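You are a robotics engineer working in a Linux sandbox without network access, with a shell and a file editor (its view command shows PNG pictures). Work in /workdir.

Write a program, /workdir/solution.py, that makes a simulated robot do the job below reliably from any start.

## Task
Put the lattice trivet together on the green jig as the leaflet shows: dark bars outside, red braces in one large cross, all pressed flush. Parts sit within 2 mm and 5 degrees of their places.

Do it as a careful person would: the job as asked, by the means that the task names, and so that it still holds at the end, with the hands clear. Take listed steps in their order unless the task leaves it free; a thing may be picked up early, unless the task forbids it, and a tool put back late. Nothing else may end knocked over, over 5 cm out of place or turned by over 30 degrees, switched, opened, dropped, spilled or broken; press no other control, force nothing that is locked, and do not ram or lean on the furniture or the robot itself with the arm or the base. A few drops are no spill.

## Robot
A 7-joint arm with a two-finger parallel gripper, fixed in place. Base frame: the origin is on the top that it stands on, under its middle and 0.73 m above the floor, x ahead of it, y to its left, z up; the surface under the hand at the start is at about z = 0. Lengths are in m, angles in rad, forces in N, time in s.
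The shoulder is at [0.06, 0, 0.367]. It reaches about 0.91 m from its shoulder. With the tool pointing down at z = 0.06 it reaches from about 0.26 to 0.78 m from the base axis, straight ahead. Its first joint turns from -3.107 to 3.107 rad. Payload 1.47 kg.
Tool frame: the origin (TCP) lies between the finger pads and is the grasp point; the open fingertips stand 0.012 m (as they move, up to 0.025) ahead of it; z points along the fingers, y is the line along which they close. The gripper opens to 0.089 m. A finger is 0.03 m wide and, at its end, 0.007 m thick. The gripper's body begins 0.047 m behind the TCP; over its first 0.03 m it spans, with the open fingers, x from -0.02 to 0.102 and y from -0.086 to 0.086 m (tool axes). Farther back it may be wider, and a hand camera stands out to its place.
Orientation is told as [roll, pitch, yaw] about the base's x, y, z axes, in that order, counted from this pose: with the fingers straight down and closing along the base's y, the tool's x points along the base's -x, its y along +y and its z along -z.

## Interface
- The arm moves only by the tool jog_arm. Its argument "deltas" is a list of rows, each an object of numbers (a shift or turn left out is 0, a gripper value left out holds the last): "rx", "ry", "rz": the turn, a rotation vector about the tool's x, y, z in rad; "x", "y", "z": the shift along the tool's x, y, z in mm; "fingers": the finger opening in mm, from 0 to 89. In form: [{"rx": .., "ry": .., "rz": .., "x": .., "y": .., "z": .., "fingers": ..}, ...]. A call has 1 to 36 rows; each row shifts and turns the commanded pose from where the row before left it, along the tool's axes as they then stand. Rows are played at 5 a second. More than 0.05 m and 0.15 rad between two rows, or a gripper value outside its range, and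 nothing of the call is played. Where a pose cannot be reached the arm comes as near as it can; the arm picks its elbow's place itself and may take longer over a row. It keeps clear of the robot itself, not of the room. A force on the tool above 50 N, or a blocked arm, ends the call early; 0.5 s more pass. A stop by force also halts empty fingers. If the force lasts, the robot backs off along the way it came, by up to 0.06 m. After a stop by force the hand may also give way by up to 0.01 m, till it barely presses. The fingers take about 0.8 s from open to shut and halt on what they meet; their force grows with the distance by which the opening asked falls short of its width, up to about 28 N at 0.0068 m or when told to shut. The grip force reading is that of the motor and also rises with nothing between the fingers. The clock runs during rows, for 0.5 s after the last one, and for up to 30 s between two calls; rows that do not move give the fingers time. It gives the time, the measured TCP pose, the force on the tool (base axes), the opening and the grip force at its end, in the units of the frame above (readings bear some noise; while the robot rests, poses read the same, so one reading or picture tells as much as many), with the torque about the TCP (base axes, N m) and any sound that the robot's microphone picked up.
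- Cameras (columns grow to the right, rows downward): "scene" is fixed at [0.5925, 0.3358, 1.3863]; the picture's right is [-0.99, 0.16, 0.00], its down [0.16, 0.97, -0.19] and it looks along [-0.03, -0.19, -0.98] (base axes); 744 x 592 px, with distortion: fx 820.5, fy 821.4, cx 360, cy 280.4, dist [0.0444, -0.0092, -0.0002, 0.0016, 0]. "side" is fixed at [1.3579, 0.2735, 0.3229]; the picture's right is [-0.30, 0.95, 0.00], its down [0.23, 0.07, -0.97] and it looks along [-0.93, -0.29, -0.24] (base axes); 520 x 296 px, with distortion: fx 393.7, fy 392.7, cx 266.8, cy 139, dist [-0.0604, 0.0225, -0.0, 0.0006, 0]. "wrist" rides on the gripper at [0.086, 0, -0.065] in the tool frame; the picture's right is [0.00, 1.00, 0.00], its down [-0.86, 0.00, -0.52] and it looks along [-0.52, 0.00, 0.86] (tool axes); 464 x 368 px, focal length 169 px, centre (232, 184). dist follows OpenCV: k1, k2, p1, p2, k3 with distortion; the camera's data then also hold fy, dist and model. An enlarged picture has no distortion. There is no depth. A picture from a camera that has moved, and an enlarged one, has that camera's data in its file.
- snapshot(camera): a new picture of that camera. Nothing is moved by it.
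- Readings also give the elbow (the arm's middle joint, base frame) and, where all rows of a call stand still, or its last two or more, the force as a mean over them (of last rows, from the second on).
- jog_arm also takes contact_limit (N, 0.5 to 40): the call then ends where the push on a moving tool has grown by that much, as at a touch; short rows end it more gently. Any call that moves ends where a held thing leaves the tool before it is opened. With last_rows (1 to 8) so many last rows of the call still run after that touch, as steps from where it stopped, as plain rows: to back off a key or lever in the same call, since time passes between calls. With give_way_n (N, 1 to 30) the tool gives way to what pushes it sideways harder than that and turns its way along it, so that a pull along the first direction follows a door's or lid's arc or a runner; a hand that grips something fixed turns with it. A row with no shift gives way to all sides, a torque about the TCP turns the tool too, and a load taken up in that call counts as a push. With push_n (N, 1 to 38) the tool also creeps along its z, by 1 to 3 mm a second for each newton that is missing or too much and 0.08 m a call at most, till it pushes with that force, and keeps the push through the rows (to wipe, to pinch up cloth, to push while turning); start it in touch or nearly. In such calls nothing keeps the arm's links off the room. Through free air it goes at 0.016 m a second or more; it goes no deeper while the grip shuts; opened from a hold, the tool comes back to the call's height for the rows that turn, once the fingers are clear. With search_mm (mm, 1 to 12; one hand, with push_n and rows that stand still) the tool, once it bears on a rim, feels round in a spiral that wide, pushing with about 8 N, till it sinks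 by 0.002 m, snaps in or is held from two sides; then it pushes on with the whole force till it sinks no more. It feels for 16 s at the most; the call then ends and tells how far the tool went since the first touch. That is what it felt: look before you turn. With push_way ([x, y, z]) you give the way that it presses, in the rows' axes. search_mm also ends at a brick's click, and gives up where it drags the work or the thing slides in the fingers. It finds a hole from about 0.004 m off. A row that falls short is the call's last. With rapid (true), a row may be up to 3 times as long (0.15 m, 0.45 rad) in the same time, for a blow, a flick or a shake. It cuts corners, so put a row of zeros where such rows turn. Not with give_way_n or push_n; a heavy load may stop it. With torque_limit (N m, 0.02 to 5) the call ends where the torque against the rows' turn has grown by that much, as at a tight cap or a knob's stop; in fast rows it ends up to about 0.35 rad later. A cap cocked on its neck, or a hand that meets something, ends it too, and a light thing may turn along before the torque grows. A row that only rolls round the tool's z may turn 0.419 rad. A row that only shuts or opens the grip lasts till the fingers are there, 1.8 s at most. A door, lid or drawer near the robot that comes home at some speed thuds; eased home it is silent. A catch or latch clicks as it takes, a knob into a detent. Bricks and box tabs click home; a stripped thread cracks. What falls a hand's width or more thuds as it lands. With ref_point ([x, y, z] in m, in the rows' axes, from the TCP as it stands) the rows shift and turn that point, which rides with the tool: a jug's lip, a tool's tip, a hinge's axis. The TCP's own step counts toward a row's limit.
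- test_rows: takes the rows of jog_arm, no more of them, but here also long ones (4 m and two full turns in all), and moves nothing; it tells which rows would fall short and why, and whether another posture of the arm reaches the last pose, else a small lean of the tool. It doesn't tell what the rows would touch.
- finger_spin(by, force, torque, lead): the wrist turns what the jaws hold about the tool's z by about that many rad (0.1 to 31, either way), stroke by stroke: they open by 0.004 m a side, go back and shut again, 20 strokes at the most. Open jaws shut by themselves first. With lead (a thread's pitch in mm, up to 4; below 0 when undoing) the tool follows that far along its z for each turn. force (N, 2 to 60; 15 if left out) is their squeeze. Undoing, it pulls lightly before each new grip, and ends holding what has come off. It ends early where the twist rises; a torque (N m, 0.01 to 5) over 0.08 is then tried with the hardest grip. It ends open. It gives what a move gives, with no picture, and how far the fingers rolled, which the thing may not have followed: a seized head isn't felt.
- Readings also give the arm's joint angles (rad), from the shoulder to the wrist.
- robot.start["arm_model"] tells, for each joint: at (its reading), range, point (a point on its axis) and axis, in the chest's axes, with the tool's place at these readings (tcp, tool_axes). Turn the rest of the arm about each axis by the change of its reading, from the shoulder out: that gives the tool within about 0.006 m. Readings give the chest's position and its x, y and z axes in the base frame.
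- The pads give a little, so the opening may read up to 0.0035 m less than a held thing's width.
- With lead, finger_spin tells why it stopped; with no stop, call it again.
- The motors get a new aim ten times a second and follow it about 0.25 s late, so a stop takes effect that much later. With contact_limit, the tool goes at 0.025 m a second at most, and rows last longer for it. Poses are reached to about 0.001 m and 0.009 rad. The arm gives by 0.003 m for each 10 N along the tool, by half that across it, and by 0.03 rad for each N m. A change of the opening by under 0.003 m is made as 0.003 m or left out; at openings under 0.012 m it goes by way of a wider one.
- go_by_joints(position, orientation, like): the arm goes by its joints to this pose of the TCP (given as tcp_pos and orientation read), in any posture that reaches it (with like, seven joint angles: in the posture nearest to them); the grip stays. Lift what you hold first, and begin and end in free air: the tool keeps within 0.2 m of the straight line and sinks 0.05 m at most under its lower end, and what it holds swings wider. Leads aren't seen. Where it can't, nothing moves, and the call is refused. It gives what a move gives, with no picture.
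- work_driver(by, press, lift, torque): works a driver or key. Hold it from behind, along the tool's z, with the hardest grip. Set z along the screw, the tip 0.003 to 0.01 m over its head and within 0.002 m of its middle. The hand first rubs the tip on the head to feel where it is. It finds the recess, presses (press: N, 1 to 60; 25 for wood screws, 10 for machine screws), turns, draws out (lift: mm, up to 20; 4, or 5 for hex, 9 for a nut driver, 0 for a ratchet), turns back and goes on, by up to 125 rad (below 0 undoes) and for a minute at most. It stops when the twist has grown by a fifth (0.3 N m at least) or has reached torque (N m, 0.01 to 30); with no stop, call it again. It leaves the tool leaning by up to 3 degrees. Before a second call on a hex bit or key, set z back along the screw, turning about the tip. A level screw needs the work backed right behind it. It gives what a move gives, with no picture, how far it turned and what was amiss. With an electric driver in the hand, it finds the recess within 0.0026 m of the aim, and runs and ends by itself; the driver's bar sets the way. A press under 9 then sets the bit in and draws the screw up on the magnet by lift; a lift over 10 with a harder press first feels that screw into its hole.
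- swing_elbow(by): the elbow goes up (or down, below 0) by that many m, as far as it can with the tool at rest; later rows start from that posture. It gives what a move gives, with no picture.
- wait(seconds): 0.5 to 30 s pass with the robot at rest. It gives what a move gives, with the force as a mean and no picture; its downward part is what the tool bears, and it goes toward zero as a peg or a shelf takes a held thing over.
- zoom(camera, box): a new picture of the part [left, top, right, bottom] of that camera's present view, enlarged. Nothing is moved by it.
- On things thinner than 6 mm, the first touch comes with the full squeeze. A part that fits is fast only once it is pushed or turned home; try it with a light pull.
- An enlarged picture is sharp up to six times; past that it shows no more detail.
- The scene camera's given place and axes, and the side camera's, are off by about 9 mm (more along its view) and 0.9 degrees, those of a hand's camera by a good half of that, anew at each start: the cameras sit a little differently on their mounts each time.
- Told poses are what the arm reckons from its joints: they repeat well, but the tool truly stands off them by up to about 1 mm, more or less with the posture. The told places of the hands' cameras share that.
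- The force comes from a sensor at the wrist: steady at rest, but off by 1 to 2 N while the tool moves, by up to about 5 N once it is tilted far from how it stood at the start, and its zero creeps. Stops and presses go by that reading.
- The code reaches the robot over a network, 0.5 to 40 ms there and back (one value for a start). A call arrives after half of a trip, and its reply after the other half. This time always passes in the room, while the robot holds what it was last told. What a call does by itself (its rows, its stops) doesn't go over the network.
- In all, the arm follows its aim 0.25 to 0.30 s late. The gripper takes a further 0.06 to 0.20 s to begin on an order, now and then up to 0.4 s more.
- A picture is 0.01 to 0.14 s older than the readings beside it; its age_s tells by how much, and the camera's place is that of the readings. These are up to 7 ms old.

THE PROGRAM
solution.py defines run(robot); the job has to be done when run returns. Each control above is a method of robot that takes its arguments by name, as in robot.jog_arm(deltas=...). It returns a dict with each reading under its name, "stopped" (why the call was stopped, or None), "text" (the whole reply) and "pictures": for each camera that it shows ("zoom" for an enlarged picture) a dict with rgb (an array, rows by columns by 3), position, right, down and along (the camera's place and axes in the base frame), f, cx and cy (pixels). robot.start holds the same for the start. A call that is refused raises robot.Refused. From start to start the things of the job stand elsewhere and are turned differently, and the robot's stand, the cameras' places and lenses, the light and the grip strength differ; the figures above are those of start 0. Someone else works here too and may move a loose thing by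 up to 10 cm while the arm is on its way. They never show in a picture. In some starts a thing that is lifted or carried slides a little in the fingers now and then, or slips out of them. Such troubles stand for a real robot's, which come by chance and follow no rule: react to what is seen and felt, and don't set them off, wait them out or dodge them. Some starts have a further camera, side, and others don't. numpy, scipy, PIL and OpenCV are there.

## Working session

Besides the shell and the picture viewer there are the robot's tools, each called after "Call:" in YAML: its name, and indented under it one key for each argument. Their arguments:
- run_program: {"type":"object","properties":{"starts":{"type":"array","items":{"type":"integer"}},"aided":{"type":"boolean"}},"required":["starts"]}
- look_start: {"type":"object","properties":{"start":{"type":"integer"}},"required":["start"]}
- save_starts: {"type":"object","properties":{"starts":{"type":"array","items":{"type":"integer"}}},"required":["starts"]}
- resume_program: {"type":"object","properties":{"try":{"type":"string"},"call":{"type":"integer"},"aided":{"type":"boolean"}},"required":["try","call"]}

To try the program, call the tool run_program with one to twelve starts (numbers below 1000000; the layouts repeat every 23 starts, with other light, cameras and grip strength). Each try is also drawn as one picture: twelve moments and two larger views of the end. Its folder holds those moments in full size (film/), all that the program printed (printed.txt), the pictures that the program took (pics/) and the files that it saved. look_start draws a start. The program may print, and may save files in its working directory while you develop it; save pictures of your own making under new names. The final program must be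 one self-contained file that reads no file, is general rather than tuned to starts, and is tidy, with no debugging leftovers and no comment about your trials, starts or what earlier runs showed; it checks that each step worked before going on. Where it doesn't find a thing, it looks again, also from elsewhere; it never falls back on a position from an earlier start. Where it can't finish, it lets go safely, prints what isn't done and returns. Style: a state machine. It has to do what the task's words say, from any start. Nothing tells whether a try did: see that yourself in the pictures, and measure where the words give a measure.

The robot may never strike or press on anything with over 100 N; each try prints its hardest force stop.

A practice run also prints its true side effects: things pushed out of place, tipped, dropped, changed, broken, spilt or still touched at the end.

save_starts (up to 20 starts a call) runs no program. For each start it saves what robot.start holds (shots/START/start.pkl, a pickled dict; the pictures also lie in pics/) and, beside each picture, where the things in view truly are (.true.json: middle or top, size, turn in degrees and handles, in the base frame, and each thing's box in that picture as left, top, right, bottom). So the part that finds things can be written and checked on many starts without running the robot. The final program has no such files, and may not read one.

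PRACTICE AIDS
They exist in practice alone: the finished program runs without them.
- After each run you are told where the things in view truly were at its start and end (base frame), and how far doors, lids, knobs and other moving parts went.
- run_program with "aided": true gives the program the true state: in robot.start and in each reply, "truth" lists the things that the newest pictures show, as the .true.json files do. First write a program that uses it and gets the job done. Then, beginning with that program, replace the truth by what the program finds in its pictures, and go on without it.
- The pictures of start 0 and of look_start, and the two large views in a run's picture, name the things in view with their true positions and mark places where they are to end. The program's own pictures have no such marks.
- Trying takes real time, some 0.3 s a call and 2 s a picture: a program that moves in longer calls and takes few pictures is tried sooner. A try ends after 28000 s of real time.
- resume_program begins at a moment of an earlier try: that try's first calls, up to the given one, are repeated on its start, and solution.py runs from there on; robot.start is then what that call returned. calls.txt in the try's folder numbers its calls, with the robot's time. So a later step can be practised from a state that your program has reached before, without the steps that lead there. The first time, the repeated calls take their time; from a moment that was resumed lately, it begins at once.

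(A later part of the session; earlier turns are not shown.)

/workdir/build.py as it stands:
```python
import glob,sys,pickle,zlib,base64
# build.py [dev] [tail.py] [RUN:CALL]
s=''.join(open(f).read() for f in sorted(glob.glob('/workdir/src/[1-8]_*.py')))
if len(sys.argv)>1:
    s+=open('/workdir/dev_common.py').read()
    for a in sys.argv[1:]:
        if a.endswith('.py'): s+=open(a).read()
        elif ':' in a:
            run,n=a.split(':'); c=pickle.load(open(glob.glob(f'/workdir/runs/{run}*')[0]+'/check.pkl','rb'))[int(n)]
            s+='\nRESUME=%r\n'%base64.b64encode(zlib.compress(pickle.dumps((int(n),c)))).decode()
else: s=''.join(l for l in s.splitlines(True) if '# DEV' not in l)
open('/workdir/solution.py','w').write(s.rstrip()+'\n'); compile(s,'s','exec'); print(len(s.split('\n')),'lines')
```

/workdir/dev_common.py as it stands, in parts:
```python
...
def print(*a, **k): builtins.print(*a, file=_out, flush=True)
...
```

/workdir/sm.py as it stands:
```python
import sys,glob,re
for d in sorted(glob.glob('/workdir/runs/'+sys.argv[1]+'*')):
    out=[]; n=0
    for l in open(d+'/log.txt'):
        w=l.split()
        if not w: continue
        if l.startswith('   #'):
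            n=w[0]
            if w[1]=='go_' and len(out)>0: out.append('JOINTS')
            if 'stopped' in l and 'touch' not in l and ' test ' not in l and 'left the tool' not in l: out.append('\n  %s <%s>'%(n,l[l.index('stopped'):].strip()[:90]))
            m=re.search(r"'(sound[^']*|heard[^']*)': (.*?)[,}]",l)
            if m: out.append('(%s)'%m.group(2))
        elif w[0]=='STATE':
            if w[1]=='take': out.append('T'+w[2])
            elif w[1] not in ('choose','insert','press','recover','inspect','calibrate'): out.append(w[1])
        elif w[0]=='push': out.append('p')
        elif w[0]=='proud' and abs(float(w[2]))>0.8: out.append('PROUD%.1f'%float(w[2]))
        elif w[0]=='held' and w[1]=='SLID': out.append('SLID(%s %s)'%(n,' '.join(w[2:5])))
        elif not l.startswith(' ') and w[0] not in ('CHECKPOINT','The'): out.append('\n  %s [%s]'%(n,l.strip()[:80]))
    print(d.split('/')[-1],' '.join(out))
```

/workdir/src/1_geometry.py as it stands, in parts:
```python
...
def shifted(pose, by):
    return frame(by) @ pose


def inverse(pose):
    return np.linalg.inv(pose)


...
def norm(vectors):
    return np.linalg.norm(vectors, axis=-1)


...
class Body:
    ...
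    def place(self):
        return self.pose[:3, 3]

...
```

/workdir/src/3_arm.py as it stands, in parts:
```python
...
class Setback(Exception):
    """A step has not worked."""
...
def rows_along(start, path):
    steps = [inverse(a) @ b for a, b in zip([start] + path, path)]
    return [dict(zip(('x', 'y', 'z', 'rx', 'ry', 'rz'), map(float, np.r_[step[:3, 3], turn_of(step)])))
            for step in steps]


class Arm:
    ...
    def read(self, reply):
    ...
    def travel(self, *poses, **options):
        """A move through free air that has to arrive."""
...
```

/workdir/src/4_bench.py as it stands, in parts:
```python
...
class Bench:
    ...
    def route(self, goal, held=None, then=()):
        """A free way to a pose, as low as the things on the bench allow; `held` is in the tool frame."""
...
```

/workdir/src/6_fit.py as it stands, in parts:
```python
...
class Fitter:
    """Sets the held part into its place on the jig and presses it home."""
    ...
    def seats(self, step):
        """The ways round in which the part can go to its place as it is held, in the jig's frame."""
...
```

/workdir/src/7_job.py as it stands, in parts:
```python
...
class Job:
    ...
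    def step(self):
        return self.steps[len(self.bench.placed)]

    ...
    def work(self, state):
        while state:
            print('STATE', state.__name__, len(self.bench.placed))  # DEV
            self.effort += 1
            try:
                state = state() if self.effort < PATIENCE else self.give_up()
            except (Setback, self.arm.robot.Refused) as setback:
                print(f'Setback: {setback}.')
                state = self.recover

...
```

```bash
cd /workdir && grep -vE "^   #|CHECK|STATE choose" runs/019*/log.txt | cut -c1-150 | head -80
```

```text
STATE survey 0
STATE roll_over 0
STATE take 0
    grasp [413.      0.505  29.416   0.      0.      0.   ] 28 [ 3.     0.    23.493]
    refit dark 0.99 0.009 [ 0.567 -0.185  0.335]
    held same  0.96 0.96 0.03 [-3.102  0.112 23.692] d [ 0.357  0.112 -0.243] [-0.036  2.903  0.268]
STATE set_down 0
    held same  0.97 0.96 -0.02 [-3.148  0.129 23.684] d [ 0.004  0.019 -0.253] [-0.038  2.361 -0.39 ]
    down 0.034983406189791566
STATE roll_over 0
    grasp [410.063   0.587  32.418   1.588   1.1     0.019] 43 [ 0.    -7.173 26.495]
    refit dark 0.99 0.064 [ 0.611  0.465 -0.11 ]
    touch [-0.804  0.855 -0.607] True
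    rolled -0.0840031456411996 0.3710502267654814 [-0.    -0.393 -0.92   9.553] True
STATE inspect 0
    id dark [388.7 245.6   5.8] [0.57  0.355 0.021 0.257]
STATE take 0
    grasp [413.75    0.642  33.456  -0.031  -0.     -0.   ] 24 [ 3.    -0.    25.426]
    refit dark 1.0 0.001 [-0.046  0.096  0.105]
    held same  0.99 1.0 0.46 [-3.448  0.15  25.631] d [0.286 0.15  0.291] [ 0.003 -1.909 -0.475]
stood up; tipping
    held same  1.0 1.0 1.43 [-3.532  0.067 26.09 ] d [-0.096 -0.086  0.73 ] [-0.01  -7.223 -0.279]
    down -0.22065206588506925
STATE inspect 0
    id dark [400.3 229.9   5.8] [0.505 0.178 0.201 0.046]
STATE roll_over 0
    grasp [410.814   0.577  32.255   1.595   1.1     0.027] 43 [ 0.003 -7.173 26.48 ]
    refit dark 0.98 0.065 [ 0.396 -0.097  0.021]
    touch [-0.347  0.766 -0.476] True
    rolled 0.13285235094096315 1.3385058511641592 [-0.003 -0.393 -0.92  10.063] True
STATE inspect 0
    id dark [392.7 241.5   5.8] [0.134 0.345 0.018 0.252]
STATE take 0
    grasp [413.624   0.628  33.365  -0.019   0.      0.003] 24 [ 3.    -0.    25.425]
    refit dark 1.0 0.001 [-0.008  0.056  0.015]
    held same  1.0 1.0 0.18 [-2.847  0.167 25.598] d [0.083 0.167 0.167] [ 0.039 -0.225 -1.289]
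stood up; tipping
    held same  0.99 1.0 0.69 [-2.968  0.243 25.874] d [-0.132  0.076  0.43 ] [ 0.051 -2.734  0.414]
    down -0.14006660561074114
STATE inspect 0
    id dark [393.4 238.6   5.8] [0.548 0.041 0.232 0.198]
STATE roll_over 0
    grasp [410.218   0.639  32.371  -1.599  -1.1     0.031] 43 [-0.006  7.173 26.469]
    refit dark 0.98 0.064 [-0.251  0.212 -0.22 ]
    touch [ 1.308 -0.789 -0.352] True
    rolled -0.4296027412990675 0.3121545981298848 [ 0.004  0.393 -0.92   9.598] True
STATE inspect 0
    id dark [400.5 229.    5.9] [0.14  0.261 0.022 0.299]
STATE take 0
    grasp [412.812   0.587  33.287   0.023   0.     -0.003] 24 [ 3.    -0.    25.426]
    refit dark 1.0 0.001 [ 0.405 -0.302  0.321]
    held same  1.0 1.0 0.66 [-2.406  0.139 25.935] d [0.252 0.139 0.22 ] [ 0.038 -4.522 -1.253]
stood up; tipping
    held same  1.0 0.99 1.55 [-2.423  0.078 26.299] d [ 0.04  -0.062  0.592] [-0.006 -9.858  0.127]
    down -0.34086403690428924
STATE inspect 0
    id dark [399.7 227.6   5.7] [0.493 0.178 0.201 0.046]
STATE roll_over 0
    grasp [409.06    0.573  32.185   1.598   1.1     0.03 ] 43 [-0.004 -7.173 26.477]
    refit dark 0.98 0.066 [ 0.557  0.126 -0.028]
    touch [0.763 0.389 0.143] True
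    rolled -0.38430391157152677 1.6844492215467763 [-0.    -0.395 -0.919  9.257] True
STATE inspect 0
    id dark [393.6 239.4   5.8] [0.139 0.348 0.025 0.25 ]
STATE take 0
    grasp [412.854   0.622  33.3    -0.022  -0.     -0.   ] 24 [ 3.    -0.    25.424]
    refit dark 1.0 0.001 [-0.255 -0.162  0.142]
    held same  1.0 1.0 0.59 [-3.347  0.151 26.216] d [0.129 0.151 0.328] [ 0.044 -2.674 -1.844]
stood up; tipping
Traceback (most recent call last):
  File "solution.py", line 1767, in run
    try: main(job, state)
         ~~~~^^^^^^^^^^^^
  File "solution.py", line 1785, in main
    job.handler.set_down(tilt=0.85 * (-1) ** cycle) or say('no place')
    ~~~~~~~~~~~~~~~~~~~~^^^^^^^^^^^^^^^^^^^^^^^^^^^
  File "solution.py", line 1307, in set_down
    arm.travel(*path, step=45.0)
    ~~~~~~~~~~^^^^^^^^^^^^^^^^^^
  File "solution.py", line 731, in travel
```

```bash
cd /workdir && cat > tail_drop.py <<'EOF'
import random
_carry = Fitter.carry_over
DONE = set(); RNG = None
def carry_over(self, step):
    global RNG
    arm, bench = self.arm, self.bench
    RNG = RNG or random.Random(int(abs(bench.jig.place[0] * 1000)))
    k = len(bench.placed)
    if k in DONE or RNG.random() > 0.55: DONE.add(k); return _carry(self, step)
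    held = self.handler.held
    for seat in self.seats(step):
        tool = bench.jig.pose @ seat @ inverse(held.pose)
        path = bench.route(shifted(tool, (0, 0, step.entry + 6)), held, then=[tool])
        if path:
            DONE.add(k)
            near = [i for i, p in enumerate(path) if norm((p[:3, 3] - bench.jig.place)[:2]) < 175]
            i = max(1, RNG.choice(near) - 2)
            first = max(0, i - 8)
            if first: arm.travel(*path[:first], step=45.0)
            part = (path + path[-1:] * 5)[first:i + 4]
            rows = [dict(r, fingers=0.0 if first + j < i else 22.0) for j, r in enumerate(rows_along(arm.aim, part))]
            arm.read(arm.robot.jog_arm(deltas=rows)); arm.aim = arm.last_grip = arm.pose; arm.gripping = False; arm.opening = 22.0
            print('INJECT', i, len(path))
            raise Setback('injected')
    return None
Fitter.carry_over = carry_over
EOF
python3 build.py dev tail_drop.py
```

```text
1798 lines
```

Call:
run_program:
  starts: [47,51,53,54,55,49]

```text
start 47: the program ran to its end; ended at 1542 s after 1060 calls; force stops 0; side effects: none; picture: runs/020_start47/film.png
truly, at the start (base frame, m): 
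truly, at the end (base frame, m): dark lattice bar middle [0.3, -0.22, 0.02], turned -180.0 degrees; dark lattice bar middle [0.222, -0.298, 0.02], turned -90.0 degrees; pale lattice bar middle [0.3, -0.272, 0.02], turned 180.0 degrees; pale lattice bar middle [0.326, -0.298, 0.02], turned -90.0 degrees; pale lattice bar middle [0.3, -0.324, 0.02], turned -180.0 degrees; pale lattice bar middle [0.274, -0.298, 0.02], turned -90.0 degrees; dark lattice bar middle [0.3, -0.376, 0.02], turned 0.0 degrees; dark lattice bar middle [0.378, -0.298, 0.02], turned -90.0 degrees; corner brace middle [0.248, -0.35, 0.02], turned 46.0 degrees; corner brace middle [0.248, -0.246, 0.02], turned -45.0 degrees; corner brace middle [0.352, -0.246, 0.02], turned -135.0 degrees; corner brace middle [0.352, -0.35, 0.02], turned 136.0 degrees; notched centre brace middle [0.3, -0.298, 0.02], turned 45.0 degrees; notched centre brace middle [0.3, -0.298, 0.02], turned -45.0 degrees; leaflet middle [0.302, -0.622, 0.133], turned 178.0 degrees
placed 14 real 1471 cpu 96 calls 1060 pics 323 t 1542

start 51: the program ran to its end; ended at 1107 s after 761 calls; force stops 0; side effects: none; picture: runs/020_start51/film.png
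truly, at the start (base frame, m): 
truly, at the end (base frame, m): dark lattice bar middle [0.376, -0.4, 0.02], turned -90.0 degrees; dark lattice bar middle [0.298, -0.322, 0.02], turned 0.0 degrees; pale lattice bar middle [0.272, -0.4, 0.02], turned 90.0 degrees; pale lattice bar middle [0.299, -0.426, 0.02], turned 0.0 degrees; pale lattice bar middle [0.324, -0.4, 0.02], turned -90.0 degrees; pale lattice bar middle [0.298, -0.374, 0.02], turned 0.0 degrees; dark lattice bar middle [0.22, -0.4, 0.02], turned -90.0 degrees; dark lattice bar middle [0.298, -0.478, 0.02], turned 0.0 degrees; corner brace middle [0.351, -0.348, 0.02], turned 45.0 degrees; corner brace middle [0.247, -0.348, 0.02], turned 135.0 degrees; corner brace middle [0.351, -0.452, 0.02], turned -45.0 degrees; corner brace middle [0.247, -0.452, 0.02], turned -134.0 degrees; notched centre brace middle [0.299, -0.4, 0.02], turned 135.0 degrees; notched centre brace middle [0.299, -0.4, 0.02], turned -135.0 degrees; leaflet middle [0.608, -0.521, 0.133], turned -88.0 degrees
placed 14 real 1225 cpu 74 calls 761 pics 262 t 1106

start 53: the program ran to its end; ended at 1201 s after 838 calls; force stops 1, the hardest at 50 N; side effects: none; picture: runs/020_start53/film.png
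truly, at the start (base frame, m): 
truly, at the end (base frame, m): 
placed 14 real 1225 cpu 82 calls 838 pics 245 t 1201

start 54: the program ran to its end; ended at 1638 s after 1165 calls; force stops 0; side effects: none; picture: runs/020_start54/film.png
truly, at the start (base frame, m): 
truly, at the end (base frame, m): dark lattice bar middle [0.5, 0.08, 0.02], turned 0.0 degrees; dark lattice bar middle [0.422, 0.002, 0.02], turned -90.0 degrees; pale lattice bar middle [0.5, 0.028, 0.02], turned -180.0 degrees; pale lattice bar middle [0.526, 0.058, 0.028], turned 90.0 degrees; pale lattice bar middle [0.5, -0.024, 0.02], turned -180.0 degrees; pale lattice bar middle [0.474, 0.002, 0.02], turned -90.0 degrees; dark lattice bar middle [0.5, -0.076, 0.02], turned 0.0 degrees; dark lattice bar middle [0.578, 0.002, 0.02], turned -90.0 degrees; corner brace middle [0.546, 0.124, 0.013], turned 100.0 degrees; corner brace middle [0.552, 0.054, 0.02], turned -135.0 degrees; corner brace middle [0.553, -0.05, 0.02], turned 135.0 degrees; corner brace middle [0.448, 0.054, 0.02], turned -44.0 degrees; notched centre brace middle [0.5, 0.002, 0.02], turned 45.0 degrees; notched centre brace middle [0.5, 0.002, 0.02], turned 135.0 degrees; leaflet middle [0.459, -0.327, 0.133], turned -178.0 degrees
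placed 13 real 1713 cpu 110 calls 1165 pics 333 t 1638

start 55: the program ran to its end; ended at 1117 s after 813 calls; force stops 0; side effects: none; picture: runs/020_start55/film.png
truly, at the start (base frame, m): 
truly, at the end (base frame, m): dark lattice bar middle [0.3, -0.337, 0.02], turned 135.0 degrees; dark lattice bar middle [0.41, -0.337, 0.02], turned 45.0 degrees; pale lattice bar middle [0.337, -0.3, 0.02], turned 135.0 degrees; pale lattice bar middle [0.374, -0.3, 0.02], turned -135.0 degrees; pale lattice bar middle [0.374, -0.263, 0.02], turned -45.0 degrees; pale lattice bar middle [0.337, -0.263, 0.02], turned -135.0 degrees; dark lattice bar middle [0.41, -0.227, 0.02], turned -45.0 degrees; dark lattice bar middle [0.3, -0.226, 0.02], turned -135.0 degrees; corner brace middle [0.225, -0.385, 0.008], turned -73.0 degrees; corner brace middle [0.503, -0.59, 0.008], turned 144.0 degrees; corner brace middle [0.602, -0.357, 0.008], turned -22.0 degrees; corner brace middle [0.314, -0.668, 0.008], turned -22.0 degrees; notched centre brace middle [0.482, -0.158, 0.005], turned -21.0 degrees; notched centre brace middle [0.038, -0.22, 0.008], turned 133.0 degrees
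placed 8 real 1204 cpu 78 calls 813 pics 248 t 1116

start 49: the program ran to its end; ended at 1414 s after 960 calls; force stops 0; side effects: none; picture: runs/020_start49/film.png
truly, at the start (base frame, m): 
truly, at the end (base frame, m): dark lattice bar middle [0.5, -0.076, 0.02], turned -180.0 degrees; dark lattice bar middle [0.578, 0.002, 0.02], turned 90.0 degrees; pale lattice bar middle [0.5, -0.024, 0.02], turned 0.0 degrees; pale lattice bar middle [0.526, 0.002, 0.02], turned -90.0 degrees; pale lattice bar middle [0.5, 0.028, 0.02], turned -180.0 degrees; pale lattice bar middle [0.474, 0.002, 0.02], turned -90.0 degrees; dark lattice bar middle [0.5, 0.08, 0.02], turned -180.0 degrees; dark lattice bar middle [0.422, 0.002, 0.02], turned 90.0 degrees; corner brace middle [0.448, 0.054, 0.02], turned -45.0 degrees; corner brace middle [0.448, -0.05, 0.02], turned -135.0 degrees; corner brace middle [0.551, 0.054, 0.02], turned 45.0 degrees; corner brace middle [0.553, -0.05, 0.02], turned -45.0 degrees; notched centre brace middle [0.5, 0.002, 0.02], turned 45.0 degrees; notched centre brace middle [0.5, 0.002, 0.02], turned 136.0 degrees; leaflet middle [0.464, -0.331, 0.133], turned 179.0 degrees
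placed 14 real 1471 cpu 95 calls 960 pics 307 t 1413
```

```bash
cd /workdir; python3 sm.py 020 | sed 's/\[Setback: injected.\]//; s/\[INJECT/[INJ/' | tr -d '\n' | sed 's/020_start/\n\n020_start/g; s/Setback: //g; s/  */ /g' | cut -c1-3500
```

```text
020_start47 survey JOINTS T0 p T1 #88 [INJ 23 27] #88 rescue T1 set_down #110 [the part has slipped out of the fingers.] rescue T1 set_down roll_over T1 set_down roll_over JOINTS T1 T2 p p T3 set_down T3 #285 [INJ 2 19] #285 rescue T3 set_down T3 p p T4 #359 [INJ 19 24] #359 rescue T4 set_down T4 p T5 #431 [INJ 4 26] #431 rescue T5 set_down T5 T6 p T7 #524 [INJ 10 24] #524 rescue T7 set_down roll_over T7 set_down roll_over T7 T8 set_down T8 #644 [INJ 11 17] #644 rescue T8 #662 [the fingers did not close on the part.] JOINTS rescue T8 #683 [the fingers did not close on the part.] rescue T8 #701 [the fingers did not close on the part.] rescue T8 set_down roll_over T8 set_down roll_over JOINTS T8 T9 #814 [INJ 11 30] #814 rescue T9 set_down T9 T10 #872 [INJ 2 22] #872 rescue T10 set_down T10 T11 #927 [INJ 12 25] #927 rescue T11 set_down T11 T12 T13 #1008 [INJ 2 21] #1008 rescue T13 set_down T13 finish #1059 [placed 14 real 1471 cpu 96 calls 1060 pics 323 t 1542]

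020_start49 survey T0 #56 [INJ 15 22] #56 rescue T0 set_down T0 T1 #129 [INJ 10 29] #129 rescue T1 set_down roll_over T1 set_down roll_over T1 T2 #252 [INJ 9 22] #252 rescue T2 set_down T2 T3 set_down T3 T4 #372 [INJ 9 29] #372 rescue T4 set_down T4 set_down T4 p T5 #465 [INJ 6 24] #465 rescue T5 set_down T5 p T6 #535 [INJ 15 20] #535 rescue T6 set_down JOINTS T6 set_down T6 T7 T8 #652 [INJ 17 22] #652 rescue T8 set_down JOINTS roll_over T8 T9 set_down JOINTS T9 T10 #782 [INJ 11 14] #782 rescue T10 set_down T10 T11 #837 [INJ 14 27] #837 rescue T11 set_down T11 set_down T11 T12 roll_over T13 finish #959 [placed 14 real 1471 cpu 95 calls 960 pics 307 t 1413]

020_start51 survey T0 T1 p T2 #120 [INJ 9 23] #120 rescue T2 set_down T2 #157 [the part is not where it was.] JOINTS survey T2 T3 #219 [INJ 20 29] #219 rescue T3 set_down roll_over T3 T4 #302 [INJ 1 22] #302 rescue survey T4 rescue T5 set_down T5 #402 [INJ 10 17] #402 rescue T5 set_down roll_over T5 set_down roll_over T5 T6 #505 [INJ 4 22] #505 rescue T6 set_down T6 T7 T8 T9 set_down T9 T10 T11 set_down T11 T12 JOINTS T13 finish #760 [placed 14 real 1225 cpu 74 calls 761 pics 262 t 1106]

020_start53 survey T0 SLID(#55 0.7 0.87 2.99) T1 p T2 JOINTS T3 T4 JOINTS T5 #205 [INJ 25 41] #205 rescue T5 set_down JOINTS T5 T6 T7 T8 #325 [INJ 8 19] #325 rescue T8 set_down roll_over JOINTS T8 T9 T10 T11 #457 [INJ 12 17] #457 rescue T11 #475 [the fingers did not close on the part.] rescue T11 set_down SLID(#495 0.71 0.78 3.23) T11 T12 set_down SLID(#530 0.77 1.0 3.11) T12 #546 [INJ 14 17] #546 rescue T12 #558 [the part is not where it was.] rescue T12 #577 [the fingers did not close on the part.] rescue T12 #595 [the fingers did not close on the part.] rescue T12 #607 [the part is not where it was.] JOINTS rescue T12 #623 [the part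 is not where it was.] rescue T12 #636 [the part is not where it was.] rescue T12 #651 [the part is not where it was.] rescue T12 #668 <stopped in row 1: the force on the tool passed its limit at 50 N (the readings are from af> #670 [the fingers did not close on the part.] rescue T12 #688 [the fingers did not close on the part.] rescue T12 set_down JOINTS roll_over T12 roll_over JOINTS T13 #786 [INJ 1 24] #786 rescue T13 set_down T13 finish #837 [placed 14 real 1225 cpu 82 calls 838 pics 245 t 1201]

020_start54 survey T0 T1 set_down T1 p T2 T3 T4 #188 [INJ 1 12] #188 rescue T4 #200 [the part is not where it was.] rescue T4 set_down JOINTS T4 T5 #267 <stopped in row 23: the arm was blocked (arm near the robot's body); the commanded pose is > #267 [the arm did not arrive (stopped in row 23: the arm was blocked (arm nea] survey T5 #276 <stopped in row 18: the arm was blocked (arm near the robot's body); the commanded pose is > #276 [the arm did not arrive (stopped in row 18: the arm was blocked (arm nea] survey T5 #285 <stopped in row 9: the arm was blocked (arm near the robot's body); the commanded pose is n> #285 [the arm did not arrive (stopped in row 9: the arm was blocked (arm near] survey T5 set_down T5 T6 #345 [INJ 22 29] #345 rescue T6 set_down JOINTS T6 T7 SLID(#411 0.57 0.65 5.91) p p p p p p p p p p #450 [the part did not go in.] set_down T7 SLID(#466 0.61 0.69 3.91) p p p p p p p p p p #505 [the part did not go in.] set_down T7 p p p p p p p p p p #560 [the part did not go in.] set_down T7 p p p p p p p p p p #615 [the part did not go in.] set_down T7 T8 #660 [INJ 10 17] #660 rescue T8 set_down T8 T9 T10 #750 [INJ 10 20] #750 rescue T10 #768 [the fingers did not close on the part.] rescue T10 set_down T10 T11 T12 set_down T12 roll_over T13 set_down roll_over #900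 [the fingers met something on their way down.] survey roll_over JOINTS T13 #938 [INJ 5 23] #938 rescue T13 #956 [the fingers did not close on the part.] rescue T13 #974 [the fingers did not close on the part.] rescue T13 #991 [the fingers met something on their way down.] rescue survey rescue T13 #1031 [the fingers met something on their way down.] rescue T13 #1048 [the fingers met something on their way down.] rescue T13 #1065 [the fingers met something on their way down.] rescue T13 #1082 [the fingers met something on their way down.] rescue survey rescue T13 #1122 [the fingers met something on their way down.] rescue T13 #1141 [the fingers met something on their way down.] rescue T13 #1160 [the fingers met something on their way down.] rescue #1163 [Not done: corner brace] #1165 [placed 13 real 1713 cpu 110 calls 1165 pics 333 t 1638]

020_start55 survey T0 p p T1 set_down SLID(#96 0.83 0.9 13.64) T1 T2 p T3 set_down T3 #199 [INJ 3 20] #199 rescue T3 set_down T3 T4 #266 [INJ 6 28] #266 rescue T4 set_down JOINTS T4 set_down JOINTS T4 roll_over T5 set_down roll_over T5 T6 #410 [the fingers met something on their way down.] survey T6 set_down T6 p p T7 set_down T7 T8 #524 [INJ 13 17] #524 rescue T8 #542 [the fingers did not close on the part.] rescue T8 #560 [the fingers did not close on the part.] rescue T8 #578 [the fingers did not close on the part.] rescue T8 #596 [the fingers did not close on the part.] JOINTS rescue T8 #617 [the fingers did not close on the part.] rescue T8 #635 [the fingers did not close on the part.] rescue T8 #653 [the fingers did not close on the part.] rescue #656 <stopped in row 4: the arm was blocked (arm near the robot's body); the commanded pose is n> #656 [the arm did not arrive (stopped in row 4: the arm was blocked (arm near] rescue T8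 #676 [the fingers did not close on the part.] rescue T8 #694 [the fingers did not close on the part.] JOINTS rescue T8 #715 [the fingers did not close on the part.] rescue T8 #733 [the fingers did not close on the part.] rescue T8 #753 [the fingers did not close on the part.] rescue T8 #773 [the fingers did not close on the part.] rescue T8 set_down JOINTS #809 [Not done: lower middle brace, upper middle brace, corner brace, corner brace, co] #813 [placed 8 real 1204 cpu 78 calls 813 pics 248 t 1116]
```

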